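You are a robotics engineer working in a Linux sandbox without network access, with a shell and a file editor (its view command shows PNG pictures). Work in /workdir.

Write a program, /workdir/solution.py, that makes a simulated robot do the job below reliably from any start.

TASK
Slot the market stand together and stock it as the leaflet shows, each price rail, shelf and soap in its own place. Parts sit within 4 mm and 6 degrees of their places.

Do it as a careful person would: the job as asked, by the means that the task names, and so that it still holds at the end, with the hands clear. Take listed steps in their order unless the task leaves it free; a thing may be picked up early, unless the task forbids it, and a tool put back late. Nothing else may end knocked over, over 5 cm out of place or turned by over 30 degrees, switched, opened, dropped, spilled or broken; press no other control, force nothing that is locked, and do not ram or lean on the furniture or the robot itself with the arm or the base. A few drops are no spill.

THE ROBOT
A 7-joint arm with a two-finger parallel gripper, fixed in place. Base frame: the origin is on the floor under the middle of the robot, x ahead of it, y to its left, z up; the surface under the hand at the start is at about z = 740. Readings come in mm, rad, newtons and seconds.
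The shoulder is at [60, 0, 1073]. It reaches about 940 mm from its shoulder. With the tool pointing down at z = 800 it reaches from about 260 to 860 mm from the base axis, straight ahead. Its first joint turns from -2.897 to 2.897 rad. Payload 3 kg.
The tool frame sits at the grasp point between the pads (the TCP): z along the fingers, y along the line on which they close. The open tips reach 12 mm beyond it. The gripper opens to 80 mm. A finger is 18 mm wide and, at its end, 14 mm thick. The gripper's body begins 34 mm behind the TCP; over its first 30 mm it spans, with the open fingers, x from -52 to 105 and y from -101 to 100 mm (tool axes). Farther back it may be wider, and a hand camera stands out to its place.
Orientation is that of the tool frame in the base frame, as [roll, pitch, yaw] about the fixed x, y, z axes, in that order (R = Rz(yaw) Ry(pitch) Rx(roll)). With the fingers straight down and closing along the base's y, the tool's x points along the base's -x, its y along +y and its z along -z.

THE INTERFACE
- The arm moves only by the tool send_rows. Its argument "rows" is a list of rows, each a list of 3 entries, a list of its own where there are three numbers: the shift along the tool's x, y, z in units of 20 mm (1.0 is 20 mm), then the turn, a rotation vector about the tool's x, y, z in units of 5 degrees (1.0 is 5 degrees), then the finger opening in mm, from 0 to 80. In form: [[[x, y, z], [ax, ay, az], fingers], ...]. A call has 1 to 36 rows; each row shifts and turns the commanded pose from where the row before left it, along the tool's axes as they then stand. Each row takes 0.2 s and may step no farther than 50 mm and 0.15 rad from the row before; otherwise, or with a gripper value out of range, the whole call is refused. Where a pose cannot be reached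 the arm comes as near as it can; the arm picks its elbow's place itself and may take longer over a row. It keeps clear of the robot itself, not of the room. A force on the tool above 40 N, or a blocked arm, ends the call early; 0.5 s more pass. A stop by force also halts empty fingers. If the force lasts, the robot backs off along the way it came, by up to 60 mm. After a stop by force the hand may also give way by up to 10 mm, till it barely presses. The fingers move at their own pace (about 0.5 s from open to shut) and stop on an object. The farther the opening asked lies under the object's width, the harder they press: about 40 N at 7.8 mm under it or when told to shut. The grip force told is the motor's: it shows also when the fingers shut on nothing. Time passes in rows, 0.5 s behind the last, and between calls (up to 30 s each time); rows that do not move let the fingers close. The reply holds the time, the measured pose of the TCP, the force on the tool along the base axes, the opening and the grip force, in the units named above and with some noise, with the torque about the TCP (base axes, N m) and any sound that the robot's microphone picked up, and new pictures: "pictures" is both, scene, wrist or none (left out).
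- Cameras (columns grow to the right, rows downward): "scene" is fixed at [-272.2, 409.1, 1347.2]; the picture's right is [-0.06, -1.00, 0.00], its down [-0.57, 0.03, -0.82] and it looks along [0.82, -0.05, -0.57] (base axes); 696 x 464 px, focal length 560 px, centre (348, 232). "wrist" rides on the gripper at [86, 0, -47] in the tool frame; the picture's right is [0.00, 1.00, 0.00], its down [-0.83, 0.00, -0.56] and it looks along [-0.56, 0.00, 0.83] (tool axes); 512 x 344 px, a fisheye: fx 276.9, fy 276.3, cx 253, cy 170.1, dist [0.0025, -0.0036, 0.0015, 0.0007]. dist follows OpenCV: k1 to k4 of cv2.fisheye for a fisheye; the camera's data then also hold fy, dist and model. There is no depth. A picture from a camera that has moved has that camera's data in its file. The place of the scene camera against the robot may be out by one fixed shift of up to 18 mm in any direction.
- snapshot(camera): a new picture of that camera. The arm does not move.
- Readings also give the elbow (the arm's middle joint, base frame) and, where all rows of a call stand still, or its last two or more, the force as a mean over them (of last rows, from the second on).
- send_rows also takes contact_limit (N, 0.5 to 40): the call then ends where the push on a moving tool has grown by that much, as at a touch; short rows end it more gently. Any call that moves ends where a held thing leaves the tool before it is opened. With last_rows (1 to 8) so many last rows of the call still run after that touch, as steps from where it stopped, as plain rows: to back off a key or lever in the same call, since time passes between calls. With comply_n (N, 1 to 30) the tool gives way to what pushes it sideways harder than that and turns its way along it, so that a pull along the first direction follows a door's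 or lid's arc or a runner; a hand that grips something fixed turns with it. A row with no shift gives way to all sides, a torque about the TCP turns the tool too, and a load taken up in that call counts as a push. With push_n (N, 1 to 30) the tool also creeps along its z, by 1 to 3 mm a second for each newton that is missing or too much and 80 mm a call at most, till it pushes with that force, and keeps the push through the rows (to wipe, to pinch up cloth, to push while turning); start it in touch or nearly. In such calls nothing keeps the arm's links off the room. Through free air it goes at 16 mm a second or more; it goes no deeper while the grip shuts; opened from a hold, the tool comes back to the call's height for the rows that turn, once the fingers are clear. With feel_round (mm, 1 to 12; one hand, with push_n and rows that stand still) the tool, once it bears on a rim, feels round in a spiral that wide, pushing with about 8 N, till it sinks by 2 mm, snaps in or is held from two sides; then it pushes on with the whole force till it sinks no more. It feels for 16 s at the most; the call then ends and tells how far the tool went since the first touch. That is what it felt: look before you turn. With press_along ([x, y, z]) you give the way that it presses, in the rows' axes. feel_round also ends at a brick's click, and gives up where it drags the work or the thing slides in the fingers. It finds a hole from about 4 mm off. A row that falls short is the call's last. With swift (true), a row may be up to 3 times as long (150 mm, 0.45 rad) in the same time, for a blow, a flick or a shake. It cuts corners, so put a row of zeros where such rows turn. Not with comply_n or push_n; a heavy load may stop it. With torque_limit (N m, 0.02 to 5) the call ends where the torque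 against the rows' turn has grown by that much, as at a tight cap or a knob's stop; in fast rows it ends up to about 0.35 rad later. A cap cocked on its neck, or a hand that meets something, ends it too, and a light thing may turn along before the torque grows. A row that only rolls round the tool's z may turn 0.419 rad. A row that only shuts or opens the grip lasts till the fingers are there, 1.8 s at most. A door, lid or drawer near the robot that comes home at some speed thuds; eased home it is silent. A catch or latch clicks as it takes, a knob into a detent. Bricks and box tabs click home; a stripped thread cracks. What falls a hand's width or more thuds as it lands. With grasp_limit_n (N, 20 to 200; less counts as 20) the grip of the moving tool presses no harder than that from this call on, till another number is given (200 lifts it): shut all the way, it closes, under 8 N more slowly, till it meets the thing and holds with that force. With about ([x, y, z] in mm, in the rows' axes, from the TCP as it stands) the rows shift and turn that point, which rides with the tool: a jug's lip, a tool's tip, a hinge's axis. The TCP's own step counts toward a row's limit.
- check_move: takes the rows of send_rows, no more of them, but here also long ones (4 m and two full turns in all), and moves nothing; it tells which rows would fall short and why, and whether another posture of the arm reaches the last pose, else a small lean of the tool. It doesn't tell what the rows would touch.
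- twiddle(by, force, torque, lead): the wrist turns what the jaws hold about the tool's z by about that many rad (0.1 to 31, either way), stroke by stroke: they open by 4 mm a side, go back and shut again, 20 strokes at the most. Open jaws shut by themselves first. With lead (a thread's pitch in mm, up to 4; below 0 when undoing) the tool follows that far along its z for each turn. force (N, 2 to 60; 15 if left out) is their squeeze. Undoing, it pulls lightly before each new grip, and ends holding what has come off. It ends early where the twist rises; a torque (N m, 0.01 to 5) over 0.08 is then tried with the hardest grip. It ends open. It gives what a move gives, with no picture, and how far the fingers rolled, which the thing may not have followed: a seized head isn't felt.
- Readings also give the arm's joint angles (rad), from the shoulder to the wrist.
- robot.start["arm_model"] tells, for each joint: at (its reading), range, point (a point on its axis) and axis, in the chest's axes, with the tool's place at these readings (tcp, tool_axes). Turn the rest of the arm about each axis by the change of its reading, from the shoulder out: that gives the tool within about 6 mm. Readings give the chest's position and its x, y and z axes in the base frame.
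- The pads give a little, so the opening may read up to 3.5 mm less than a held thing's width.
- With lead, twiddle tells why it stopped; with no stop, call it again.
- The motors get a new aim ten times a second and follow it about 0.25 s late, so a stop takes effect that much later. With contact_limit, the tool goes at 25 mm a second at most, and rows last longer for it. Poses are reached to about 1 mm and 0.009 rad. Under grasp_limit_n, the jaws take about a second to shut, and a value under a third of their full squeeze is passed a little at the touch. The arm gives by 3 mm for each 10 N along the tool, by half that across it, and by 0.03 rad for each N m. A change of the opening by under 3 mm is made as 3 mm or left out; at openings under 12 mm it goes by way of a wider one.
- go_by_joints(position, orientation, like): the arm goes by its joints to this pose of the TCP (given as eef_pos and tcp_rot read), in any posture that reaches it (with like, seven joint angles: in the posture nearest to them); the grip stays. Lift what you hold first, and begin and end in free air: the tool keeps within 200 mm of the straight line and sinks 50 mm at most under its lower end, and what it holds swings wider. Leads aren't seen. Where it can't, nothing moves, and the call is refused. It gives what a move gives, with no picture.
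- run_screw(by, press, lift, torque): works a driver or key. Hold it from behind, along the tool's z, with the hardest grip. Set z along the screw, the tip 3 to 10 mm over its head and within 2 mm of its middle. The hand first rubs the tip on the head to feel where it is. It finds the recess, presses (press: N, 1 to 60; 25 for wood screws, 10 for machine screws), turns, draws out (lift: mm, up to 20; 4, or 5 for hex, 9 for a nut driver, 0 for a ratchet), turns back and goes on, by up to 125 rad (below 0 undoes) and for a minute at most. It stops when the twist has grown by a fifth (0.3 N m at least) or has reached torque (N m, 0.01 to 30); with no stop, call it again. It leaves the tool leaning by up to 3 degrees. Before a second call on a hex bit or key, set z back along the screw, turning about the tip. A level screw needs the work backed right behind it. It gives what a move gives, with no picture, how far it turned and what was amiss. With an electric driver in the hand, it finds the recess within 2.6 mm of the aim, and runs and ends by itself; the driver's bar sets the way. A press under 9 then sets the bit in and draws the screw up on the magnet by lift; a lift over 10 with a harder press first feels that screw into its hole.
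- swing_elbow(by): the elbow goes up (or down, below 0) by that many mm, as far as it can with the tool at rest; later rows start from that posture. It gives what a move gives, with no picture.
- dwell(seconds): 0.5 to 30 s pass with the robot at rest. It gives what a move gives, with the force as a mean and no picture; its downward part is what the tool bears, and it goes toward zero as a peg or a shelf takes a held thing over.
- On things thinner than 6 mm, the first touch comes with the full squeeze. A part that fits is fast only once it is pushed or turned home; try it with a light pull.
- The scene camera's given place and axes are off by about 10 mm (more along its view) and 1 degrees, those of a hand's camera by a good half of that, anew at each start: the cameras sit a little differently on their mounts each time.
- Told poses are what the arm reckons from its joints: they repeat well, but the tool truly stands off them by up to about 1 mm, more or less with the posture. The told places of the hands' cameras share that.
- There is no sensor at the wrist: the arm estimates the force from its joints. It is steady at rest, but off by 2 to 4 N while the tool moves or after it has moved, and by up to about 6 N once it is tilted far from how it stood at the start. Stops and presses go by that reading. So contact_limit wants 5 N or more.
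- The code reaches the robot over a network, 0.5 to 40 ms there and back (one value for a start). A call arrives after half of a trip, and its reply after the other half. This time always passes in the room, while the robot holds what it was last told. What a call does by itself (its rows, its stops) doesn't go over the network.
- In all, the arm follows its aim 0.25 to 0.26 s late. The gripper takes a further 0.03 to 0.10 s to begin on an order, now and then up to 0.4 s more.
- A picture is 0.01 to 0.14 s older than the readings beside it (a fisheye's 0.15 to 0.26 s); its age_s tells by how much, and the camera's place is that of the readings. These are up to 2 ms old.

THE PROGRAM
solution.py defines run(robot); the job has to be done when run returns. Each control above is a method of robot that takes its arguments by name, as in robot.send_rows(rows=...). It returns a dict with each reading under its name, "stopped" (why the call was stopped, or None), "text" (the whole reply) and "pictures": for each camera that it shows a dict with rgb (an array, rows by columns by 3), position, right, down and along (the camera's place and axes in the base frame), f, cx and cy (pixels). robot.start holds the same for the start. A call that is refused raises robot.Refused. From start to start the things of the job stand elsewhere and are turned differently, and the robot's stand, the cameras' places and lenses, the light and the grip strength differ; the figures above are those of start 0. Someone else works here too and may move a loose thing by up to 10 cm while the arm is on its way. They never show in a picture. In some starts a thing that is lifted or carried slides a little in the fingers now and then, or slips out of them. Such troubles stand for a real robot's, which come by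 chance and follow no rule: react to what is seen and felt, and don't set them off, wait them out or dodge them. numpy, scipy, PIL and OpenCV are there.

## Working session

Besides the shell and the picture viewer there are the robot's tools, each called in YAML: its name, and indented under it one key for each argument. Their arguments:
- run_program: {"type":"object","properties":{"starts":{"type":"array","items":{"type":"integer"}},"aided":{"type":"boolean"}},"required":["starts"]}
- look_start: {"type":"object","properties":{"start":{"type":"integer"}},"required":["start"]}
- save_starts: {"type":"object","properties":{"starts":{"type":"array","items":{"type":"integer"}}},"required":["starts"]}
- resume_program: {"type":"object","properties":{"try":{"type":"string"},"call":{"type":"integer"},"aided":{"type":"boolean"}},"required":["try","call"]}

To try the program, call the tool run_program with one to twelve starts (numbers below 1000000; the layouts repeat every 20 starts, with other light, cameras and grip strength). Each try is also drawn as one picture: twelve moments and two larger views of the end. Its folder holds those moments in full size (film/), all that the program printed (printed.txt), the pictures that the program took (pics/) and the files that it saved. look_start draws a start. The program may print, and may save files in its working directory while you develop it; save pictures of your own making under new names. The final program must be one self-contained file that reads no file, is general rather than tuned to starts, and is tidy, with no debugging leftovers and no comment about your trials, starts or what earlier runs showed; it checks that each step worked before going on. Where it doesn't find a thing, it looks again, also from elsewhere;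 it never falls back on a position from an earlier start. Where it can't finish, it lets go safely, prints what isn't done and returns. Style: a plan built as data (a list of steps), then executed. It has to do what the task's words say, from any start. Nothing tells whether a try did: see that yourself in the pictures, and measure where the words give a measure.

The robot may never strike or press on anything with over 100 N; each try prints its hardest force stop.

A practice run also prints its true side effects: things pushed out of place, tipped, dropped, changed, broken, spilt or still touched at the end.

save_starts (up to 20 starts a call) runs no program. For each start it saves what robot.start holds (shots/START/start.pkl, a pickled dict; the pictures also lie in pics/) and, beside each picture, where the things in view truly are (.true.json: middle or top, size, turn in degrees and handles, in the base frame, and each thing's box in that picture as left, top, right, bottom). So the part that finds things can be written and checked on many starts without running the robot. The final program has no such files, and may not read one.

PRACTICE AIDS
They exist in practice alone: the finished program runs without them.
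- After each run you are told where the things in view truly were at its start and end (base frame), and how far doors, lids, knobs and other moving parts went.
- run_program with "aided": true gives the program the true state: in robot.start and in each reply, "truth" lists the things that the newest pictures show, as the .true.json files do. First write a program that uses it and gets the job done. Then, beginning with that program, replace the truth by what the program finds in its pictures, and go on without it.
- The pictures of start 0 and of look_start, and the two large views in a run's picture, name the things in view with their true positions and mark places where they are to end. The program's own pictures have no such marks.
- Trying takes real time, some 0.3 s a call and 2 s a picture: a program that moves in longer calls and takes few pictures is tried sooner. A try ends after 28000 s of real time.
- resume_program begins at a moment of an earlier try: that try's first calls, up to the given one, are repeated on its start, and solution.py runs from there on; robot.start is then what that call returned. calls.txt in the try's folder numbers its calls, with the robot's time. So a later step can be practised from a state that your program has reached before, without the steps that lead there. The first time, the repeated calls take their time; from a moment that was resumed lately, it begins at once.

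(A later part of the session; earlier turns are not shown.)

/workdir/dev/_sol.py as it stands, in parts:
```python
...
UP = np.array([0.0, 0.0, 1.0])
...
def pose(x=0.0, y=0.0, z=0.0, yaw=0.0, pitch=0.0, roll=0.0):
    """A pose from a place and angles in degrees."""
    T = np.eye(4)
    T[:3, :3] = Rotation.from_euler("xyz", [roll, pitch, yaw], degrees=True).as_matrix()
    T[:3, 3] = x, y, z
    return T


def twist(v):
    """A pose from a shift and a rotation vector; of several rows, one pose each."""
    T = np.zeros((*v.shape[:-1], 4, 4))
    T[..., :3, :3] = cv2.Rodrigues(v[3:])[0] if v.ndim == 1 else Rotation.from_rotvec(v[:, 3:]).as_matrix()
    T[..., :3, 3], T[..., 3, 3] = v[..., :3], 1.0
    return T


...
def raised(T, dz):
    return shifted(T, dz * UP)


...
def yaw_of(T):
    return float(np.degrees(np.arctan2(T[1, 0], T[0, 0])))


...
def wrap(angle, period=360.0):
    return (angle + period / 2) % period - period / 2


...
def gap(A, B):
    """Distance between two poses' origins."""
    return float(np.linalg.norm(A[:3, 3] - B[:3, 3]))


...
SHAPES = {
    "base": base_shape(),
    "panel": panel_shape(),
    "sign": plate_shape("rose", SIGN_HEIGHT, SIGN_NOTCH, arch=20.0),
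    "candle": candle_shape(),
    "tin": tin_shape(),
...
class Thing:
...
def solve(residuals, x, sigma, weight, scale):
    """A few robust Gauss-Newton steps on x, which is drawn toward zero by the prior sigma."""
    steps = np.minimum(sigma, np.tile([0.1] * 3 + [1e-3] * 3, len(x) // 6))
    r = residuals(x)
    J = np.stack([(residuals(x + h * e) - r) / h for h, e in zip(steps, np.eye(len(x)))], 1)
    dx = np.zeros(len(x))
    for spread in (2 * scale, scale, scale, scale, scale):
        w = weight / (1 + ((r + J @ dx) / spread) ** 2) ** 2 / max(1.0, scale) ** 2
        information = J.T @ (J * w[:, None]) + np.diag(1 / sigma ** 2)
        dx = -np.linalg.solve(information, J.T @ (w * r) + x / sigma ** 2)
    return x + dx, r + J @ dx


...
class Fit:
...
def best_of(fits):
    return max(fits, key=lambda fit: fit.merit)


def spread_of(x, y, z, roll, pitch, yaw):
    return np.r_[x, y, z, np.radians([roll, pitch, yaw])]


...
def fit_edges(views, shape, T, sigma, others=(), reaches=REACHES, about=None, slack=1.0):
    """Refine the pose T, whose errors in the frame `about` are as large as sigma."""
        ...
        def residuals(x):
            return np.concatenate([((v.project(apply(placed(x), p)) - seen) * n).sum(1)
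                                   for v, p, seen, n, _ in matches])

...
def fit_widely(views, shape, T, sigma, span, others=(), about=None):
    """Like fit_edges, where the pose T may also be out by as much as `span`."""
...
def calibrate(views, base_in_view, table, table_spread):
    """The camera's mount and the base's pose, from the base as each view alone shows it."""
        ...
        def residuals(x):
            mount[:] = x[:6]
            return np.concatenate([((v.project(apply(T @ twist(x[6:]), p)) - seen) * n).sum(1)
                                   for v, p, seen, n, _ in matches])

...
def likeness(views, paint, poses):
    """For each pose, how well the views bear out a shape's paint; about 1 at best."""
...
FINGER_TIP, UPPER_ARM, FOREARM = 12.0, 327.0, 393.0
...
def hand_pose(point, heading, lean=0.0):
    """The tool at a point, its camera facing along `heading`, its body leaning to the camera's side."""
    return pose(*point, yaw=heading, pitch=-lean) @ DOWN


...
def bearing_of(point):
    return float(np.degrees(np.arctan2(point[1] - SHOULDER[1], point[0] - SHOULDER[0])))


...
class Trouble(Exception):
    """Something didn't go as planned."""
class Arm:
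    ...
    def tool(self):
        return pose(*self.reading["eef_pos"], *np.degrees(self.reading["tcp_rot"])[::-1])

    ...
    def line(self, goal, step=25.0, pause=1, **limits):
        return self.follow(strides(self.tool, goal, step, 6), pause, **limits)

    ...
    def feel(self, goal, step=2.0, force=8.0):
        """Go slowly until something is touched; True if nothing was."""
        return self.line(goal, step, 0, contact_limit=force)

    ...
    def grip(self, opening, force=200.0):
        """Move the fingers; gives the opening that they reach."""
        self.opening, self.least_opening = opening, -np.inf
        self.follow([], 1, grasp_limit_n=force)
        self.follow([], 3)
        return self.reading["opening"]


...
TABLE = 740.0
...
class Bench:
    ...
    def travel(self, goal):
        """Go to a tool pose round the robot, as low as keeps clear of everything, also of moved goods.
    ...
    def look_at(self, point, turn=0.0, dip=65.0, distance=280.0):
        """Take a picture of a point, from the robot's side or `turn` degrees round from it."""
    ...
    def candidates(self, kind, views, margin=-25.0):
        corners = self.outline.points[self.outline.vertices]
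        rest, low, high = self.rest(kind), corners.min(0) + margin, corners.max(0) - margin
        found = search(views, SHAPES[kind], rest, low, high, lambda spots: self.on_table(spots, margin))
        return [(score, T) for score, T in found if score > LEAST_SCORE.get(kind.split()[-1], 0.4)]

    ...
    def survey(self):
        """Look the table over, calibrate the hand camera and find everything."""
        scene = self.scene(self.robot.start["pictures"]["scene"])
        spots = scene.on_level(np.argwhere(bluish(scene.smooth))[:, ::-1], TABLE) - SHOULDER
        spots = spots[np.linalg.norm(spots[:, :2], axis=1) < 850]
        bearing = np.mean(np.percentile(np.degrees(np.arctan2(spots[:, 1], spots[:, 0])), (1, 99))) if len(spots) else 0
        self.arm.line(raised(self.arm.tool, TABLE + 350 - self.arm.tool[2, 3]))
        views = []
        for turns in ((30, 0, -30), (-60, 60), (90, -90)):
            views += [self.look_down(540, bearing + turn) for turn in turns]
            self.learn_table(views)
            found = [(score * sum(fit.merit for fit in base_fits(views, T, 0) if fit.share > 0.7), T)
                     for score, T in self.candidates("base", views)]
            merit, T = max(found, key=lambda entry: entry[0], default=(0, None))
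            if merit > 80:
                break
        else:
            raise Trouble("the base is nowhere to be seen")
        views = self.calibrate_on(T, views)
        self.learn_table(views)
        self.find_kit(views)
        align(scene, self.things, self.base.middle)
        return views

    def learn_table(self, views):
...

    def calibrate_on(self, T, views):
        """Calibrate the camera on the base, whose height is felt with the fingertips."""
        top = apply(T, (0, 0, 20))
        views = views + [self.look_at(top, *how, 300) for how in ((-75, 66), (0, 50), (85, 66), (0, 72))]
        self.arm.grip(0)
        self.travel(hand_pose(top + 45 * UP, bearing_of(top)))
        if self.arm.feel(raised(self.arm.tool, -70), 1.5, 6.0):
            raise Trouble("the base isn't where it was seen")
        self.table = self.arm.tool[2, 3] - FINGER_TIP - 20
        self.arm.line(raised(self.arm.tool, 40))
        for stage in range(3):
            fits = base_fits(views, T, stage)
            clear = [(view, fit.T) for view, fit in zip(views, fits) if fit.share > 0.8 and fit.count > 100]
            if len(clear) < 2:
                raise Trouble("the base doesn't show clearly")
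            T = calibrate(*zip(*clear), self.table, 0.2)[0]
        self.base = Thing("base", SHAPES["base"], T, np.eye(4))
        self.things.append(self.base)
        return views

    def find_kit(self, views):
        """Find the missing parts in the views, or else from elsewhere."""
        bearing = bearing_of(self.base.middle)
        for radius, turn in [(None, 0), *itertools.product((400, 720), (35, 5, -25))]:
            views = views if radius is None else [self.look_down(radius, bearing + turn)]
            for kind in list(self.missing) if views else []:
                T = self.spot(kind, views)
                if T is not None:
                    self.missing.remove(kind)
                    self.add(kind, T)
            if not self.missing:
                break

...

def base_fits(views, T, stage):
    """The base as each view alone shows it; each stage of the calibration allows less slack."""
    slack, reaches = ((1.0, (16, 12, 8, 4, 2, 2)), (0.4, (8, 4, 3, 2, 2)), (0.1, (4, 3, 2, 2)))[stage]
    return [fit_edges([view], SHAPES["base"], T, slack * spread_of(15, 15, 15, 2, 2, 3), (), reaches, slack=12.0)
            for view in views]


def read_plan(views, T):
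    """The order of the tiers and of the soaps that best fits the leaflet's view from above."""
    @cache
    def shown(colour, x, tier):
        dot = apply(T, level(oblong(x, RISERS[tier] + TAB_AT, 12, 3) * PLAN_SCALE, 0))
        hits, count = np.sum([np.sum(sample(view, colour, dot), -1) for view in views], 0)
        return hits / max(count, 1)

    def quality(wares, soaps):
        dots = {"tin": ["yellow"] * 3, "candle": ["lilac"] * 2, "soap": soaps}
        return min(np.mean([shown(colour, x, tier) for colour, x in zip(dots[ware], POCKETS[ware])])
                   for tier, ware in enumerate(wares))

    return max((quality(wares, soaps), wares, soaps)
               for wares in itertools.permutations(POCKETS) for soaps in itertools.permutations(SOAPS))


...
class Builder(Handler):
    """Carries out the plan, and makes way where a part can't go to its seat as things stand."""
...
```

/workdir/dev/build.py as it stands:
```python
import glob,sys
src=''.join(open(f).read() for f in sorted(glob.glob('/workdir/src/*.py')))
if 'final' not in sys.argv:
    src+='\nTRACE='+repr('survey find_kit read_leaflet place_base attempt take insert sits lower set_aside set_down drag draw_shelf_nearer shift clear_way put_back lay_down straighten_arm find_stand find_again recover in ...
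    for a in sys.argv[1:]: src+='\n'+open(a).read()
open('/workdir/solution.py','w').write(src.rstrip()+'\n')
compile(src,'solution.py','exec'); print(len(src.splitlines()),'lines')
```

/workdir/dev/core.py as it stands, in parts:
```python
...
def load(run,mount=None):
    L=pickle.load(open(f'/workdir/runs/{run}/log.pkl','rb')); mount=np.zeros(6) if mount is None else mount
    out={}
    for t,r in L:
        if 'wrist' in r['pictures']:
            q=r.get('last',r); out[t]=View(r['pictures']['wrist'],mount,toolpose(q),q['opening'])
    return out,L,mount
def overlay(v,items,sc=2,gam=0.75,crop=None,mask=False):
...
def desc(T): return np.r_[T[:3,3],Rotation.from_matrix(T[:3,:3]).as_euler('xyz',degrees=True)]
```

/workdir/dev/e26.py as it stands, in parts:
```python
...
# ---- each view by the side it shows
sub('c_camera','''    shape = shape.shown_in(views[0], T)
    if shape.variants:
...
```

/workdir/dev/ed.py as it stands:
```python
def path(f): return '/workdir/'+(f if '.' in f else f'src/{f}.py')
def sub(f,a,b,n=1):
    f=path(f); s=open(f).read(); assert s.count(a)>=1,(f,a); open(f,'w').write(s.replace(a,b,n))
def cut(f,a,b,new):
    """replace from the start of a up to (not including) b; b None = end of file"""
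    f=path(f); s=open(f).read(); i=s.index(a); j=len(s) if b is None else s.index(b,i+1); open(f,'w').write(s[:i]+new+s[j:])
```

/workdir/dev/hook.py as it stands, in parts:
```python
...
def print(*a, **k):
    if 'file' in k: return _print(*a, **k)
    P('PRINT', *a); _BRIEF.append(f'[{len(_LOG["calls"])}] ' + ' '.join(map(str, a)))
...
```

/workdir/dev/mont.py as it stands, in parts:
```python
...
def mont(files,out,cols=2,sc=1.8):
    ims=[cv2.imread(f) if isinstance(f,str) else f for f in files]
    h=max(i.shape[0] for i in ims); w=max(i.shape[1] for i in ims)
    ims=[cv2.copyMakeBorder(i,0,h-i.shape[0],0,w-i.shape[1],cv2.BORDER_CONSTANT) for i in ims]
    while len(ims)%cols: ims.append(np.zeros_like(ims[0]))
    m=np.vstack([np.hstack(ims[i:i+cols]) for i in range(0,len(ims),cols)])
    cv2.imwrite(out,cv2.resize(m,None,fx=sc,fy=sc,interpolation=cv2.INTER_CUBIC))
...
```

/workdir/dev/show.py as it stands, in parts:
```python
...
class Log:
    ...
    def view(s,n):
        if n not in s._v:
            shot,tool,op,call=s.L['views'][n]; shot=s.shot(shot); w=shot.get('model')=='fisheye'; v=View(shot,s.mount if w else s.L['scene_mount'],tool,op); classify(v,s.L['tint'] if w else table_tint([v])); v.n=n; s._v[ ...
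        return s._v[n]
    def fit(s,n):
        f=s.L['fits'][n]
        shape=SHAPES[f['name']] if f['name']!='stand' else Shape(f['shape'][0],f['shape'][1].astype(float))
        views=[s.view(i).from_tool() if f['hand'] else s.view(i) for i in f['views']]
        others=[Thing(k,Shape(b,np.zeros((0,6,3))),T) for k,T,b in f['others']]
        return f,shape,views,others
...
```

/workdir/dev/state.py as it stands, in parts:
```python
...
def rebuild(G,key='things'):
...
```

View /workdir/v/show.png

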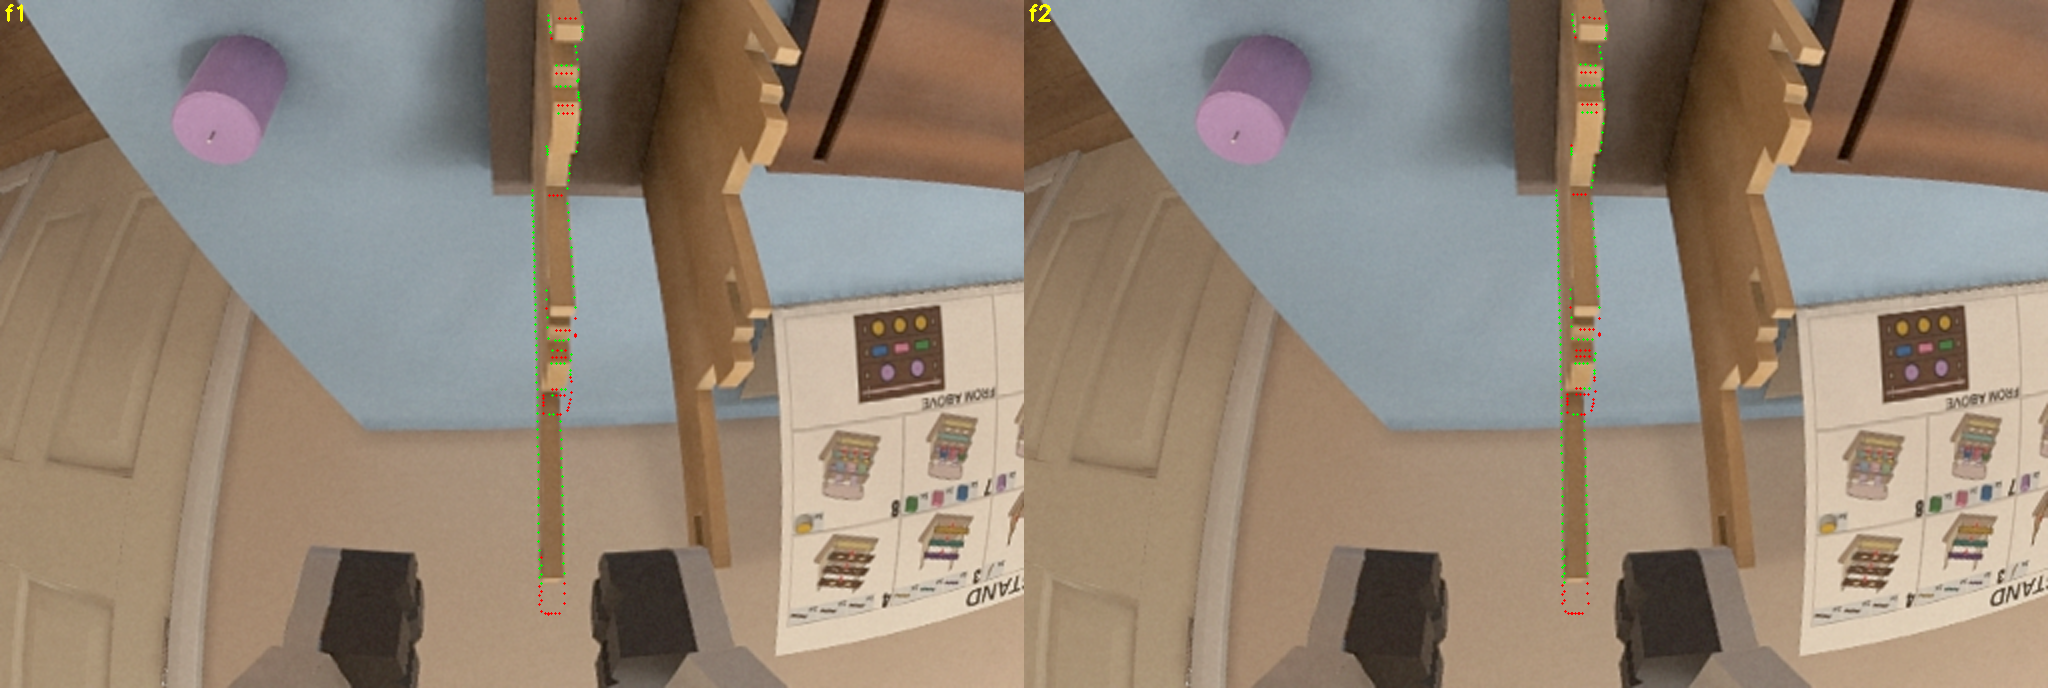

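```bash
cd /workdir/dev; cat > t83.py <<'E'
from state import *
G=Log(sys.argv[1]); b=rebuild(G,'survey')
print('mount',np.r_[G.mount[:3],np.degrees(G.mount[3:])].round(2),'table',b.table,'base',desc(b.base.T).round(1))
print([(t.kind,desc(t.T).round()[:2].tolist()) for t in b.things if t.family!='rack'])
ims=[overlay(G.view(i),[(b.base.shape,b.base.T,[])],sc=1) for i in range(1,8)]
mont(ims,'/workdir/v/show.png',4,1)
E
python t83.py 027_start122; for r in 115 116 117 118 119 120 121 123 124; do python - <<E
import pickle,numpy as np
L=pickle.load(open('/workdir/runs/027_start$r/log.pkl','rb')); print($r,[k for k in L][:0],np.round(L['mount'][:3],1),np.degrees(L['mount'][3:]).round(2),round(L['table'],1))
E
done
```

```text
mount [-10.64 -13.54  14.06  -0.07  -0.35   0.57] table 740.2 base [444.3 476.5 740.2  -0.   -0.  134.9]
[('base', [444.0, 476.0]), ('sign', [601.0, 140.0]), ('candle rail', [545.0, 74.0]), ('candle shelf', [239.0, 594.0]), ('soap shelf', [302.0, 647.0]), ('green soap', [237.0, 438.0]), ('pink soap', [172.0, 533.0]), ('blue soap', [299.0, 425.0]), ('candle', [330.0, 313.0]), ('tin', [368.0, 368.0]), ('tin', [157.0, 461.0]), ('tin', [106.0, 506.0]), ('tin rail', [556.0, 95.0]), ('soap rail', [582.0, 116.0]), ('candle', [746.0, 219.0]), ('panel', [596.0, 350.0]), ('panel', [629.0, 310.0]), ('tin shelf', [343.0, 697.0]), ('leaflet', [619.0, 677.0])]
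115 [] [-0.3 -0.8 -5.1] [-0.48 -0.12 -0.23] 741.7
116 [] [-3.3 -0.1 -4.7] [-0.07 -0.07  0.15] 741.0
117 [] [-2.7 -3.6  8.1] [-0.22 -0.07  0.16] 740.2
118 [] [ 2.2 -1.7 -4. ] [ 0.09  0.64 -0.15] 740.3
119 [] [ 4.4 -3.   2.7] [-0.07 -0.09  0.28] 740.1
120 [] [ 3.2 -0.3 -7.2] [ 0.67  0.09 -0.77] 740.4
121 [] [ 3.4  2.  -5.3] [-0.24 -0.25  0.06] 741.0
123 [] [-2.6 -4.1 -4.4] [-0.34 -0.79 -0.06] 740.1
124 [] [-2.4 -5.5  2.3] [-0.39 -0.11  0.4 ] 740.1
```

View /workdir/v/show.png

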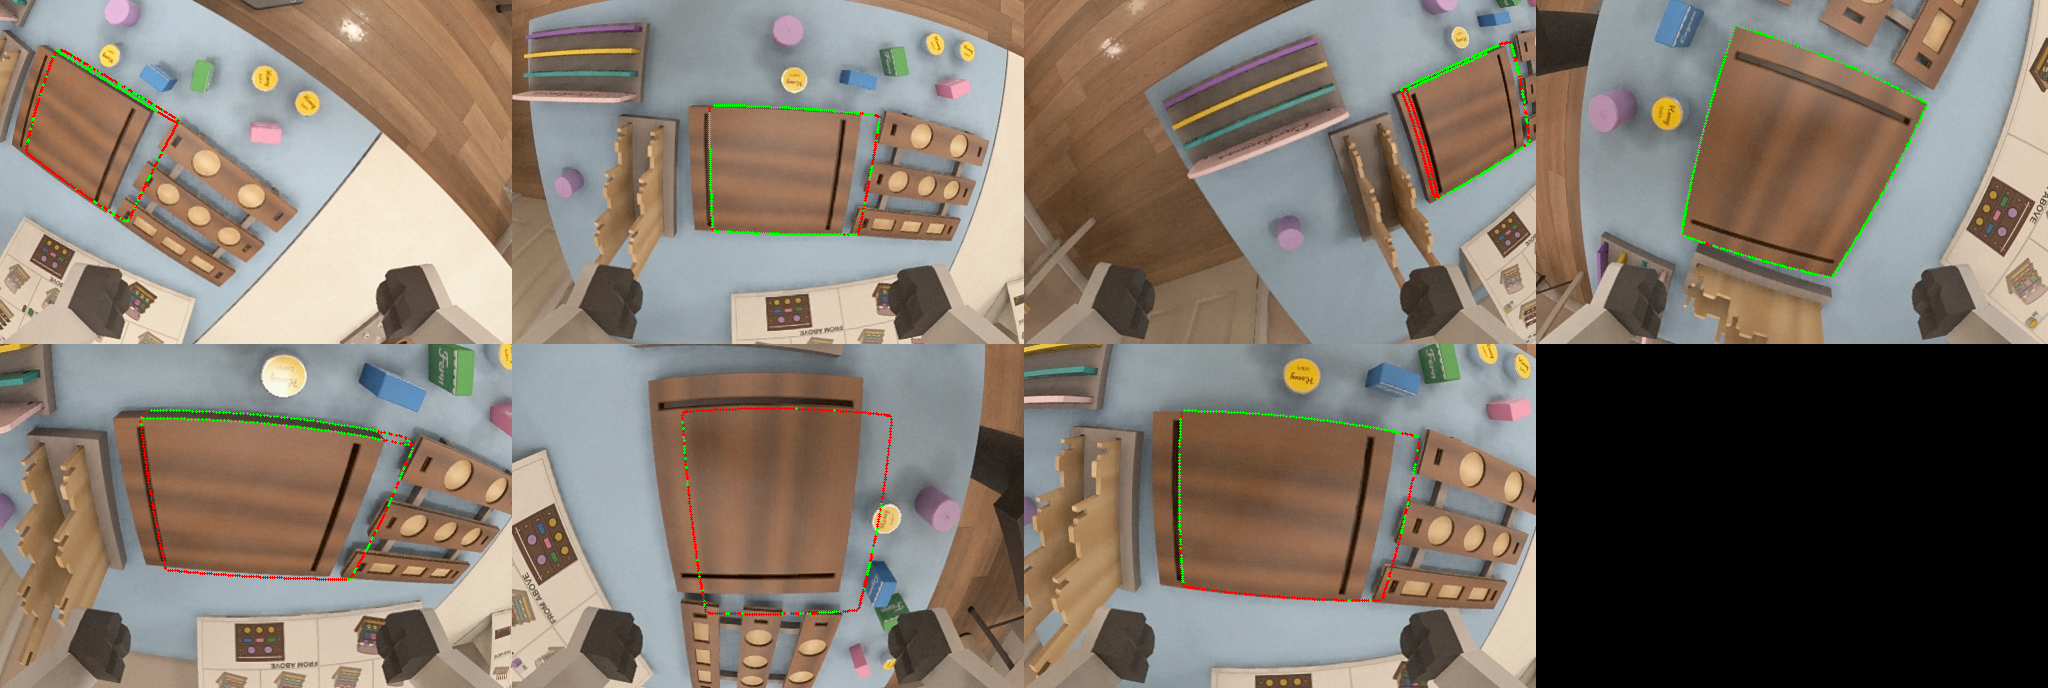

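```bash
cd /workdir/dev; sed -n 1,40p show.py; cat > t84.py <<'E'
from state import *
G=Log(sys.argv[1]); b=Builder(R); views=[G.view(i) for i in range(1,8)]
for v in views: v.mount=b.mount
b.learn_table(views[:3])
for score,T in b.candidates('base',views[:3]):
    fits=base_fits(views,T,0)
    print(round(score,2),desc(T).round(1))
    for f,v in zip(fits,views): print('   ',desc(f.T).round(1),round(f.share,2),f.count,round(f.merit),likeness([v],SHAPES['base'].paint,f.T[None]).round(2))
E
python t84.py 027_start122
```

```text
"""python dev/show.py RUN [fN | vN | fN:x0,y0,x1,y1]... -> v/show.png   (fN/gN: first/last view's overlay of fit N; vN: plain view)"""
import sys,glob,pickle
sys.path.insert(0,'/workdir/dev')
from core import *
class Log:
    def __init__(s,run):
        s.dir=sorted(glob.glob(f'/workdir/runs/{run}*'))[0]; s.L=pickle.load(open(s.dir+'/log.pkl','rb')); s.mount=s.L['mount']; s._v={}
    def shot(s,shot):
        if 'at' not in shot: return shot
        with open(s.dir+'/shots.pkl','rb') as f: f.seek(shot['at']); return pickle.load(f)
    def view(s,n):
        if n not in s._v:
            shot,tool,op,call=s.L['views'][n]; shot=s.shot(shot); w=shot.get('model')=='fisheye'; v=View(shot,s.mount if w else s.L['scene_mount'],tool,op); classify(v,s.L['tint'] if w else table_tint([v])); v.n=n; s._v[n]=v
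        return s._v[n]
    def fit(s,n):
        f=s.L['fits'][n]
        shape=SHAPES[f['name']] if f['name']!='stand' else Shape(f['shape'][0],f['shape'][1].astype(float))
        views=[s.view(i).from_tool() if f['hand'] else s.view(i) for i in f['views']]
        others=[Thing(k,Shape(b,np.zeros((0,6,3))),T) for k,T,b in f['others']]
        return f,shape,views,others
if __name__=='__main__':
    G=Log(sys.argv[1]); ims=[]; cols=2; sc=2
    for a in sys.argv[2:]:
        if a.startswith('c='): cols=int(a[2:]); continue
        if a.startswith('s='): sc=int(a[2:]); continue
        crop=None
        if ':' in a: a,c=a.split(':'); crop=[int(x) for x in c.split(',')]
        if a[0]=='v': im=overlay(G.view(int(a[1:])),[],sc=sc,crop=crop)
        else:
            f,shape,views,others=G.fit(int(a[1:])); im=overlay(views[0 if a[0]=='f' else -1],[(shape,f['T'],others)],sc=sc,crop=crop)
        cv2.putText(im,a,(5,20),0,0.7,(0,255,255),2); ims.append(im)
    mont(ims,'/workdir/v/show.png',min(cols,len(ims)),1)
1.23 [455.2 512.6 740.    0.    0.   46.3]
    [471.8 516.1 691.5  -6.2   1.8  39.6] 0.54 180 -7 [0.87]
    [445.3 527.9 678.8  -0.2   0.4  45.5] 0.7 190 101 [1.1]
    [453.3 526.2 701.7   4.5   5.   47.3] 0.83 381 252 [0.99]
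    [457.9 518.1 774.8  -0.1   0.1  45.6] 0.76 174 113 [1.04]
    [454.  538.3 700.1   0.3   0.9  45.8] 0.55 190 26 [1.01]
    [463.9 507.6 742.4  -0.3  -0.5  45.5] 0.46 110 -26 [0.95]
    [446.8 512.9 718.2   0.1   0.5  45.6] 0.56 141 4 [1.07]
1.21 [475.7 465.  740.    0.    0.  135.2]
    [474.7 469.8 741.7  -5.8  -3.1 136.8] 0.77 271 163 [1.32]
    [476.1 453.4 759.9   0.1   0.  135.6] 0.86 245 194 [0.97]
    [478.  456.6 758.4  -0.    0.1 135.4] 0.79 312 207 [1.12]
    [477.4 462.1 754.7  -4.9  -0.9 135.7] 0.95 228 203 [1.06]
    [477.8 469.  735.6  -3.3  -0.1 135.6] 0.57 205 34 [0.96]
    [480.1 469.2 746.6   0.2   7.9 135.6] 0.62 164 46 [1.09]
    [473.6 457.2 741.3   0.1  -9.8 135.3] 0.81 187 125 [1.]
1.2 [476.9 492.5 740.    0.    0.   44.9]
    [458.3 495.  782.6  -0.6  -0.2  45.4] 0.75 258 165 [1.12]
    [475.6 484.8 758.9  -0.5   0.2  45.6] 0.66 198 86 [0.93]
    [470.6 489.9 731.    7.8   9.8  49. ] 0.5 206 -31 [1.01]
    [476.2 490.8 743.2   0.1   0.3  45.5] 0.78 186 128 [0.95]
    [477.3 491.8 725.8   2.2   7.2  48.5] 0.51 178 -14 [0.84]
    [482.2 487.8 743.1  -1.4  -3.6  46. ] 0.61 157 38 [1.06]
    [473.8 488.3 749.2  -0.   -0.1  45.6] 0.73 158 96 [1.07]
1.2 [ 504.3  467.5  740.     0.     0.  -134.6]
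    [ 513.4  465.2  707.7    3.5   -6.1 -136.4] 0.8 338 208 [0.97]
    [ 498.2  466.9  735.4    0.2    0.3 -134.3] 0.5 151 -8 [1.03]
    [ 505.5  482.7  688.1   -0.4   -2.9 -134.3] 0.56 226 25 [0.74]
    [ 495.9  473.6  755.4   -1.5    5.1 -135. ] 0.36 109 -93 [1.18]
    [ 527.7  465.2  701.     0.6   -1.1 -134.8] 0.54 183 19 [1.02]
    [ 501.5  457.6  715.7    0.5   -0.2 -134.4] 0.62 183 35 [1.08]
    [ 498.6  463.5  741.     0.    -0.1 -134.4] 0.5 121 -3 [1.09]
1.18 [455.1 480.1 740.    0.    0.  134.5]
    [446.7 486.  758.7  -0.1   0.1 135.6] 0.81 286 208 [1.01]
    [449.4 486.7 750.4  -1.2  -0.  135.6] 0.84 230 174 [1.09]
    [460.4 483.7 742.9  -5.6   2.8 133.3] 0.82 305 210 [1.32]
    [455.2 485.1 758.5   0.1  -0.3 135.5] 1.0 249 244 [1.4]
    [459.6 486.9 735.5  -3.3  -0.4 135.8] 0.6 208 55 [0.94]
    [463.7 486.1 747.9  -0.8   7.5 135.2] 0.65 160 58 [0.94]
    [452.7 479.9 748.3  -9.9   0.1 135.6] 0.67 153 63 [1.19]
1.13 [438.7 530.3 740.    0.    0.   46.4]
    [464.6 525.8 690.3   0.2   2.9  45.6] 0.56 181 15 [0.74]
    [429.4 537.7 715.4  -1.    4.3  47. ] 0.49 125 -56 [0.87]
    [447.4 538.1 691.9   4.2   3.2  46.9] 0.75 345 200 [1.03]
    [433.  534.5 747.5   0.7   0.5  45.4] 0.31 80 -106 [0.98]
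    [429.4 549.1 715.3  -0.    4.9  45.5] 0.5 166 -20 [0.66]
    [448.3 526.9 744.3   1.4   5.2  44.8] 0.29 86 -136 [0.97]
    [432.9 526.2 743.3  -0.2   4.   45.6] 0.4 95 -63 [0.96]
```

```bash
cd /workdir/dev; ls ../runs | wc -l; ls ../runs/*/shots.pkl | wc -l; cat > t84.py <<'E'
from state import *
import time
G=Log(sys.argv[1]); b=Builder(R); views=[G.view(i) for i in range(1,8)]
for v in views: v.mount=b.mount
b.learn_table(views[:3]); shape=SHAPES['base']
def wide(v,T):
    return fit_widely([v],shape,T,spread_of(15,15,15,1,1,3),spread_of(30,30,30,0,0,3))
def multi(v,T):
    return best_of(fit_edges([v],shape,T@pose(*d),spread_of(15,15,15,1,1,3),(),(12,8,4,2,2),slack=12.) for d in itertools.product((-16,0,16),repeat=3))
for score,T in b.candidates('base',views[:3]):
    print(round(score,2),desc(T).round(1))
    for fn in (wide,multi):
        t0=time.time(); fits=[fn(v,T) for v in views]
        print('  ',fn.__name__,round(time.time()-t0),' | '.join(f'{desc(f.T)[:3].round().astype(int).tolist()} {f.share:.2f} {f.merit:.0f}' for f in fits),flush=True)
E
python t84.py 027_start122
```

```text
151
94
1.23 [455.2 512.6 740.    0.    0.   46.3]
   wide 2 [496, 499, 684] 0.79 202 | [457, 470, 729] 0.70 107 | [453, 526, 702] 0.84 262 | [458, 471, 734] 0.73 121 | [475, 498, 713] 0.76 176 | [463, 469, 735] 0.67 93 | [485, 475, 701] 0.71 115
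   multi 2 [458, 495, 783] 0.78 201 | [445, 528, 678] 0.70 104 | [454, 527, 701] 0.80 221 | [470, 498, 747] 0.78 129 | [468, 504, 712] 0.77 172 | [450, 502, 703] 0.67 79 | [460, 499, 701] 0.72 104
1.21 [475.7 465.  740.    0.    0.  135.2]
   wide 2 [468, 465, 759] 0.97 385 | [460, 469, 760] 1.00 300 | [457, 477, 759] 0.98 429 | [475, 456, 729] 0.90 201 | [457, 465, 754] 1.00 381 | [478, 471, 759] 1.00 283 | [461, 470, 760] 1.00 289
   multi 2 [468, 465, 759] 0.97 363 | [460, 469, 760] 1.00 278 | [467, 481, 744] 0.87 263 | [468, 464, 731] 0.92 183 | [457, 465, 754] 1.00 333 | [478, 471, 759] 0.99 228 | [461, 470, 760] 1.00 220
1.2 [476.9 492.5 740.    0.    0.   44.9]
   wide 2 [498, 477, 736] 0.75 217 | [457, 470, 729] 0.71 109 | [453, 527, 701] 0.83 254 | [458, 471, 734] 0.73 123 | [475, 497, 714] 0.77 178 | [461, 466, 745] 0.68 102 | [449, 463, 749] 0.70 105
   multi 2 [498, 477, 735] 0.79 236 | [464, 509, 679] 0.71 116 | [489, 468, 780] 0.79 231 | [475, 489, 733] 0.80 138 | [468, 504, 712] 0.76 171 | [480, 472, 703] 0.73 121 | [467, 492, 702] 0.74 117
1.2 [ 504.3  467.5  740.     0.     0.  -134.6]
   wide 2 [519, 466, 699] 0.89 263 | [457, 470, 729] 0.71 108 | [482, 510, 682] 0.81 251 | [488, 467, 702] 0.72 122 | [514, 460, 712] 0.77 182 | [466, 459, 748] 0.72 118 | [511, 449, 702] 0.73 130
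   multi 2 [498, 477, 736] 0.80 238 | [514, 461, 677] 0.73 130 | [490, 468, 781] 0.80 233 | [494, 461, 702] 0.67 79 | [479, 467, 769] 0.76 159 | [480, 472, 703] 0.73 121 | [479, 483, 748] 0.70 90
1.18 [455.1 480.1 740.    0.    0.  134.5]
   wide 2 [468, 465, 759] 0.97 386 | [460, 469, 760] 1.00 299 | [455, 492, 724] 0.92 324 | [455, 485, 759] 0.99 282 | [457, 465, 754] 1.00 380 | [456, 480, 732] 0.85 171 | [461, 470, 760] 1.00 289
   multi 2 [468, 465, 759] 0.97 362 | [460, 469, 760] 1.00 278 | [457, 477, 759] 0.98 421 | [455, 485, 759] 1.00 243 | [471, 463, 732] 0.94 287 | [478, 471, 759] 0.99 228 | [461, 470, 760] 1.00 221
1.13 [438.7 530.3 740.    0.    0.   46.4]
   wide 2 [496, 499, 685] 0.79 204 | [445, 529, 677] 0.73 135 | [453, 526, 702] 0.84 262 | [445, 509, 702] 0.73 128 | [449, 524, 711] 0.78 186 | [409, 546, 705] 0.51 -16 | [441, 518, 702] 0.72 128
   multi 2 [472, 524, 682] 0.50 -30 | [445, 528, 678] 0.70 104 | [448, 538, 691] 0.75 196 | [445, 509, 702] 0.71 113 | [450, 523, 712] 0.75 154 | [430, 521, 703] 0.47 -26 | [441, 518, 702] 0.69 89
```

```bash
cd /workdir/dev; cat > e39.py <<'E'
from ed import *
cut('f_bench','''            found = [(score * sum(fit.merit''','''        self.learn_table(views)
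        self.find_kit(views)''','''            fits = max((base_fits(views, T, 0) for _, T in self.candidates("base", views)), key=proof, default=[])
            if proof(fits) > 80 and self.calibrate_on(best_of(fits).T, views):
                break
        else:
            raise Trouble("the base can't be made out")
''')
cut('f_bench','''    def calibrate_on(''','''    def find_kit(''','''    def calibrate_on(self, T, views):
        """Calibrate the camera on the base, in these views and more; False if they don't agree on it.

        The base's height is felt with the fingertips.
        """
        top = np.r_[T[:2, 3], TABLE + 20]
        views += [self.look_at(top, *how, 300) for how in ((-75, 66), (0, 50), (85, 66), (0, 72))]
        self.arm.grip(0)
        self.travel(hand_pose(top + 45 * UP, bearing_of(top)))
        if self.arm.feel(raised(self.arm.tool, -70), 1.5, 6.0):
            return False
        self.table = self.arm.tool[2, 3] - FINGER_TIP - 20
        self.arm.line(raised(self.arm.tool, 40))
        for stage in range(3):
            clear = [(view, fit.T) for view, fit in zip(views, base_fits(views, T, stage))
                     if fit.share > 0.8 and fit.count > 100]
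            if len(clear) < 3:
                self.mount[:] = 0
                return False
            T = calibrate(*zip(*clear), self.table, 0.2)
        self.base = Thing("base", SHAPES["base"], T, np.eye(4))
        self.things.append(self.base)
        return True

''')
cut('f_bench','''def base_fits(''','''def read_plan(''','''def base_fits(views, T, stage):
    """The base as each view alone shows it; each stage of the calibration allows less slack."""
    sigma, span = spread_of(15, 15, 15, 1, 1, 3), spread_of(30, 30, 30, 0, 0, 3)
    fits = [fit_widely([view], SHAPES["base"], T, sigma, span / (1 + stage)).T if stage < 2 else T for view in views]
    return [fit_edges([view], SHAPES["base"], start, sigma / (1 + 4 * stage), (), (4, 3, 2, 2), slack=12.0)
            for view, start in zip(views, fits)]


def proof(fits):
    return sum(fit.merit for fit in fits if fit.share > 0.7)


''')
sub('c_camera','''        r = residuals(x)
        base_in_view = [T @ twist(x[6:])] * len(views)
    return base_in_view[0], float(np.mean((abs(r) < 1.0) & (weight > 0)))
''','''        mount[:], base_in_view = x[:6], [T @ twist(x[6:])] * len(views)
    return base_in_view[0]
''')
E
python e39.py; python build.py; cat > t85.py <<'E'
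"""calibration regression on logged views"""
from state import *
import time,os
for run in sys.argv[1:]:
    try: G=Log(run); old=G.mount.copy(); ob=G.L['survey'][0][1]
    except Exception as e: continue
    b=Builder(R); views=[G.view(i) for i in range(1,8)]; t0=time.time()
    for v in views: v.mount=b.mount
    b.learn_table(views[:3])
    allf=[(base_fits(views[:3],T,0),s) for s,T in b.candidates('base',views[:3])]
    allf.sort(key=lambda e:-proof(e[0])); fits=allf[0][0]; T=best_of(fits).T
    rival=max([proof(f) for f,_ in allf if gap(best_of(f).T,T)>30 or abs(wrap(2*(yaw_of(best_of(f).T)-yaw_of(T))))>20],default=0)
    out=[]
    for stage in range(3):
        fs=base_fits(views,T,stage); clear=[(v,f.T) for v,f in zip(views,fs) if f.share>.8 and f.count>100]; out.append(len(clear))
        T=calibrate(*zip(*clear),G.L['table'],0.2)
    d=b.mount-old
    print(run,f'proof {proof(fits):.0f}/{rival:.0f}',out,'min share',round(min(f.share for f in fs),2),'mount',b.mount[:3].round(1),'d',abs(d[:3]).max().round(2),np.degrees(abs(d[3:])).max().round(2),'base',round(gap(T,ob),1),f'{time.time()-t0:.0f}s',flush=True)
E
python -c "import show"; L=$(cd ../runs; ls -d */shots.pkl | cut -d/ -f1 | grep -v -E '^01[89]|^020' ); A=$(echo $L | tr ' ' '\n' | awk 'NR%2==0'); B=$(echo $L | tr ' ' '\n' | awk 'NR%2==1'); (python t85.py $A > /tmp/calA.txt 2>&1 &); sleep 2; timeout 560 python t85.py 027_start122 $B > /tmp/calB.txt 2>&1; cat /tmp/calA.txt /tmp/calB.txt
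```

```text
2408 lines
015_start43 proof 979/633 [7, 7, 7] min share 0.98 mount [ 0.6 -1.6  8.6] d 0.0 0.0 base 0.0 9s
015_start48 proof 1028/471 [7, 7, 7] min share 0.98 mount [-1.4  4.9 -1.9] d 0.0 0.0 base 0.0 8s
015_start51 proof 956/660 [7, 7, 7] min share 0.97 mount [1.3 3.3 7.4] d 0.0 0.0 base 0.0 8s
015_start54 proof 1001/500 [7, 7, 7] min share 0.98 mount [ 3.1 -2.5  2.9] d 0.0 0.0 base 0.0 8s
015_start56 proof 1007/759 [7, 7, 7] min share 0.98 mount [-4.9 -0.3 -2.4] d 0.0 0.0 base 0.0 8s
017_start46 proof 1028/531 [7, 7, 7] min share 0.99 mount [ 3.4 -4.6  6. ] d 0.0 0.0 base 0.0 8s
017_start49 proof 1013/609 [7, 7, 7] min share 0.99 mount [1.3 5.9 2.3] d 0.0 0.0 base 0.0 7s
017_start52 proof 1018/584 [7, 7, 7] min share 0.99 mount [ 2.5 -2.3  2.9] d 0.0 0.0 base 0.0 7s
017_start56 proof 1005/654 [7, 7, 7] min share 0.98 mount [-4.8 -0.3 -2.3] d 0.0 0.0 base 0.0 7s
017_start58 proof 966/489 [7, 7, 7] min share 0.97 mount [-2.7 -5.6  1.7] d 0.0 0.0 base 0.0 7s
021_start59 proof 995/753 [7, 7, 7] min share 0.99 mount [-4.5 -1.4  4. ] d 0.0 0.0 base 0.0 8s
021_start62 proof 1031/643 [7, 7, 7] min share 0.97 mount [-0.3 -8.   6.1] d 0.0 0.0 base 0.0 8s
021_start65 proof 1056/576 [7, 7, 7] min share 0.98 mount [-4.4 -2.5 -7. ] d 0.0 0.0 base 0.0 8s
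021_start67 proof 898/643 [7, 7, 7] min share 0.99 mount [ 5.3 -3.2  6.1] d 0.0 0.0 base 0.0 8s
021_start70 proof 991/577 [7, 7, 7] min share 0.98 mount [ 0.7 -6.8 -0.8] d 0.0 0.0 base 0.0 7s
022_start59 proof 996/714 [7, 7, 7] min share 0.99 mount [-4.4 -1.7  4. ] d 0.0 0.0 base 0.0 8s
022_start64 proof 1020/468 [7, 7, 7] min share 0.99 mount [0.6 3.9 3.5] d 0.0 0.0 base 0.0 7s
022_start71 proof 961/574 [7, 7, 7] min share 1.0 mount [-5.   5.4  5.5] d 0.0 0.0 base 0.0 7s
022_start73 proof 1016/683 [7, 7, 7] min share 0.98 mount [ 1.  -0.6  3.8] d 0.0 0.0 base 0.0 8s
022_start75 proof 999/641 [7, 7, 7] min share 0.98 mount [ 4.   5.4 -5. ] d 0.0 0.0 base 0.0 7s
023_start77 proof 971/585 [7, 7, 7] min share 0.98 mount [ 3.7 -1.2  0.6] d 0.0 0.0 base 0.0 7s
023_start80 proof 1041/652 [7, 7, 7] min share 0.99 mount [ 5.1 -2.7  7.5] d 0.0 0.0 base 0.0 8s
023_start82 proof 757/750 [6, 7, 7] min share 0.88 mount [-2.4 -0.8  3.5] d 0.0 0.0 base 0.0 8s
023_start84 proof 921/405 [7, 7, 7] min share 0.93 mount [ 0.1 -3.1  6.6] d 0.0 0.0 base 0.0 8s
023_start86 proof 1041/534 [7, 7, 7] min share 0.99 mount [ 1.1 -3.5 -3.6] d 0.0 0.0 base 0.0 8s
024_start77 proof 964/562 [7, 7, 7] min share 0.98 mount [ 4.2 -1.5  0.9] d 0.0 0.0 base 0.0 8s
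024_start83 proof 951/596 [7, 7, 7] min share 0.98 mount [-1.6  0.5 -2.2] d 0.0 0.0 base 0.0 8s
024_start89 proof 727/440 [6, 6, 6] min share 0.98 mount [-0.5  2.  -9.8] d 0.0 0.0 base 0.0 7s
024_start91 proof 954/640 [7, 7, 7] min share 0.99 mount [2.3 1.9 6.4] d 0.0 0.0 base 0.0 8s
024_start93 proof 1046/453 [7, 7, 7] min share 0.98 mount [ -2.2   4.5 -11.4] d 0.0 0.0 base 0.0 7s
025_start100 proof 1063/747 [7, 7, 7] min share 0.98 mount [-1.7 -3.4  2.6] d 0.0 0.0 base 0.0 9s
025_start102 proof 1024/632 [7, 7, 7] min share 0.97 mount [2.4 1.5 1.2] d 0.0 0.0 base 0.0 8s
025_start104 proof 999/456 [7, 7, 7] min share 0.98 mount [ 0.7 -2.6  1. ] d 0.0 0.0 base 0.0 8s
025_start95 proof 949/646 [7, 7, 7] min share 0.99 mount [ 3.9 -6.2  5.8] d 0.0 0.0 base 0.0 8s
025_start97 proof 1031/652 [7, 7, 7] min share 0.93 mount [ 4.1 11.  -0.6] d 0.0 0.0 base 0.0 8s
026_start105 proof 1049/575 [7, 7, 7] min share 0.98 mount [-1.  -0.1  5.4] d 0.0 0.0 base 0.0 8s
026_start107 proof 907/710 [7, 7, 7] min share 0.99 mount [ 1.4 -4.9  0.6] d 0.0 0.0 base 0.0 8s
026_start109 proof 1039/581 [7, 7, 7] min share 0.99 mount [  4.9  -2.3 -10.7] d 0.0 0.0 base 0.0 8s
026_start111 proof 859/518 [7, 7, 7] min share 0.92 mount [-4.6  5.7 -2.9] d 0.0 0.0 base 0.0 8s
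026_start113 proof 1002/759 [7, 7, 7] min share 0.98 mount [-8.7 -5.3  2. ] d 0.0 0.0 base 0.0 8s
027_start115 proof 909/884 [7, 7, 7] min share 0.98 mount [-0.3 -0.8 -5.1] d 0.0 0.0 base 0.0 8s
027_start117 proof 894/528 [7, 7, 7] min share 0.97 mount [-2.7 -3.6  8.1] d 0.0 0.0 base 0.0 8s
027_start119 proof 969/769 [7, 7, 7] min share 0.99 mount [ 4.4 -3.   2.7] d 0.0 0.0 base 0.0 8s
027_start121 proof 985/0 [7, 7, 7] min share 0.99 mount [ 3.4  2.  -5.3] d 0.0 0.0 base 0.0 7s
027_start123 proof 938/616 [7, 7, 7] min share 0.96 mount [-2.6 -4.1 -4.4] d 0.0 0.0 base 0.0 8s
027_start122 proof 1062/601 [7, 7, 7] min share 0.97 mount [-0.   3.2 22.9] d 16.77 0.83 base 24.2 10s
015_start42 proof 1049/604 [7, 7, 7] min share 0.98 mount [ 0.8 -2.  -0.8] d 0.0 0.0 base 0.0 8s
015_start47 proof 969/556 [7, 7, 7] min share 0.98 mount [ 2.3  6.8 -1.4] d 0.0 0.0 base 0.0 8s
015_start50 proof 960/714 [7, 7, 7] min share 0.98 mount [-5.8 -3.1 11.9] d 0.0 0.0 base 0.0 8s
015_start53 proof 1038/516 [7, 7, 7] min share 0.98 mount [  1.3   2.4 -11.6] d 0.0 0.0 base 0.0 8s
015_start55 proof 969/608 [7, 7, 7] min share 0.98 mount [ -2.4   1.5 -10.3] d 0.0 0.0 base 0.0 7s
017_start47 proof 962/672 [7, 7, 7] min share 0.98 mount [ 2.4  6.4 -1.3] d 0.0 0.0 base 0.0 8s
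017_start51 proof 958/691 [7, 7, 7] min share 0.97 mount [1.4 3.7 7.6] d 0.0 0.0 base 0.0 7s
017_start53 proof 1033/460 [7, 7, 7] min share 0.98 mount [  1.4   2.6 -11.5] d 0.0 0.0 base 0.0 7s
017_start57 proof 979/695 [7, 7, 7] min share 0.98 mount [0.6 3.6 1.4] d 0.0 0.0 base 0.0 8s
017_start60 proof 1040/683 [7, 7, 7] min share 0.98 mount [0.5 3.4 3.4] d 0.0 0.0 base 0.0 8s
021_start61 proof 979/609 [7, 7, 7] min share 0.9 mount [ 6.2 -4.6  4.4] d 0.0 0.0 base 0.0 7s
021_start64 proof 1020/468 [7, 7, 7] min share 0.99 mount [0.6 3.8 3.5] d 0.0 0.0 base 0.0 8s
021_start66 proof 981/553 [7, 7, 7] min share 0.98 mount [-3.1 -0.1  3.1] d 0.0 0.0 base 0.0 8s
021_start69 proof 1027/567 [7, 7, 7] min share 0.98 mount [-0.  -2.8 -1.4] d 0.0 0.0 base 0.0 7s
021_start78 proof 969/734 [7, 7, 7] min share 0.98 mount [ 1.7 -0.6 14.9] d 0.0 0.0 base 0.0 8s
022_start63 proof 972/675 [7, 7, 7] min share 0.96 mount [-0.2 -3.2  8.1] d 0.0 0.0 base 0.0 7s
022_start68 proof 1012/549 [7, 7, 7] min share 0.98 mount [-3.6  0.2  6.3] d 0.0 0.0 base 0.0 8s
022_start72 proof 1022/411 [7, 7, 7] min share 0.97 mount [ 7.5  1.8 -4.2] d 0.0 0.0 base 0.0 8s
022_start74 proof 1018/566 [7, 7, 7] min share 0.98 mount [ 1.9 -1.6 -1.8] d 0.0 0.0 base 0.0 8s
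022_start76 proof 1001/723 [7, 7, 7] min share 0.98 mount [-1.6 -2.  -2.9] d 0.0 0.0 base 0.0 8s
023_start79 proof 991/611 [7, 7, 7] min share 0.94 mount [ 1.9  2.4 -3.6] d 0.0 0.0 base 0.0 8s
023_start81 proof 843/656 [7, 7, 7] min share 0.98 mount [-1.5  2.7  5.4] d 0.0 0.0 base 0.0 8s
023_start83 proof 935/589 [7, 7, 7] min share 0.96 mount [-1.9  0.6 -2.3] d 0.0 0.0 base 0.0 7s
023_start85 proof 997/520 [7, 7, 7] min share 0.98 mount [-3.1  2.7  2.8] d 0.0 0.0 base 0.0 7s
023_start87 proof 929/604 [7, 7, 7] min share 0.98 mount [2.9 3.7 6. ] d 0.0 0.0 base 0.0 8s
024_start81 proof 852/528 [7, 7, 7] min share 0.98 mount [-1.3  3.   5.5] d 0.0 0.0 base 0.0 8s
024_start88 proof 1025/627 [7, 7, 7] min share 0.98 mount [  1.2   5.3 -11.4] d 0.0 0.0 base 0.0 8s
024_start90 proof 994/721 [7, 7, 7] min share 0.99 mount [-2.7 -6.7  9. ] d 0.0 0.0 base 0.0 8s
024_start92 proof 976/405 [7, 7, 7] min share 0.96 mount [ 4.3  0.1 -0.5] d 0.0 0.0 base 0.0 8s
024_start98 proof 965/484 [7, 7, 7] min share 0.97 mount [-0.5 -4.2  2.8] d 0.0 0.0 base 0.0 7s
025_start101 proof 977/685 [7, 7, 7] min share 0.99 mount [ 2.8 -0.9  7.7] d 0.0 0.0 base 0.0 8s
025_start103 proof 964/620 [7, 7, 7] min share 0.95 mount [ 3.2 -0.4  0.7] d 0.0 0.0 base 0.0 8s
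025_start94 proof 1026/623 [7, 7, 7] min share 0.99 mount [0.3 3.1 8. ] d 0.0 0.0 base 0.0 8s
025_start96 proof 995/739 [7, 7, 7] min share 0.98 mount [ 6.7 -5.5 -2.1] d 0.0 0.0 base 0.0 8s
025_start99 proof 994/666 [7, 7, 7] min share 0.98 mount [-1.2 -0.6 -0.1] d 0.0 0.0 base 0.0 8s
026_start106 proof 1047/505 [7, 7, 7] min share 0.99 mount [ 4.7  0.1 -3.8] d 0.0 0.0 base 0.0 9s
026_start108 proof 980/727 [7, 7, 7] min share 0.96 mount [ 0.8 -2.   5.6] d 0.0 0.0 base 0.0 8s
026_start110 proof 1017/686 [7, 7, 7] min share 0.96 mount [-1.9 -2.3 11. ] d 0.0 0.0 base 0.0 9s
026_start112 proof 1029/449 [7, 7, 7] min share 0.99 mount [ 1.3 -0.6 -0.1] d 0.0 0.0 base 0.0 8s
026_start114 proof 1035/633 [7, 7, 7] min share 0.99 mount [ 4.7 -3.8 -2.2] d 0.0 0.0 base 0.0 8s
027_start116 proof 1016/740 [7, 7, 7] min share 0.98 mount [-3.3 -0.1 -4.7] d 0.0 0.0 base 0.0 8s
027_start118 proof 970/715 [7, 7, 7] min share 0.91 mount [ 2.2 -1.7 -4. ] d 0.0 0.0 base 0.0 8s
027_start120 proof 1025/572 [7, 7, 7] min share 0.98 mount [ 3.2 -0.3 -7.2] d 0.0 0.0 base 0.0 8s
027_start122 proof 1062/601 [7, 7, 7] min share 0.97 mount [-0.   3.2 22.9] d 16.77 0.83 base 24.2 9s
027_start124 proof 1002/463 [7, 7, 7] min share 0.98 mount [-2.4 -5.5  2.3] d 0.0 0.0 base 0.0 8s
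```

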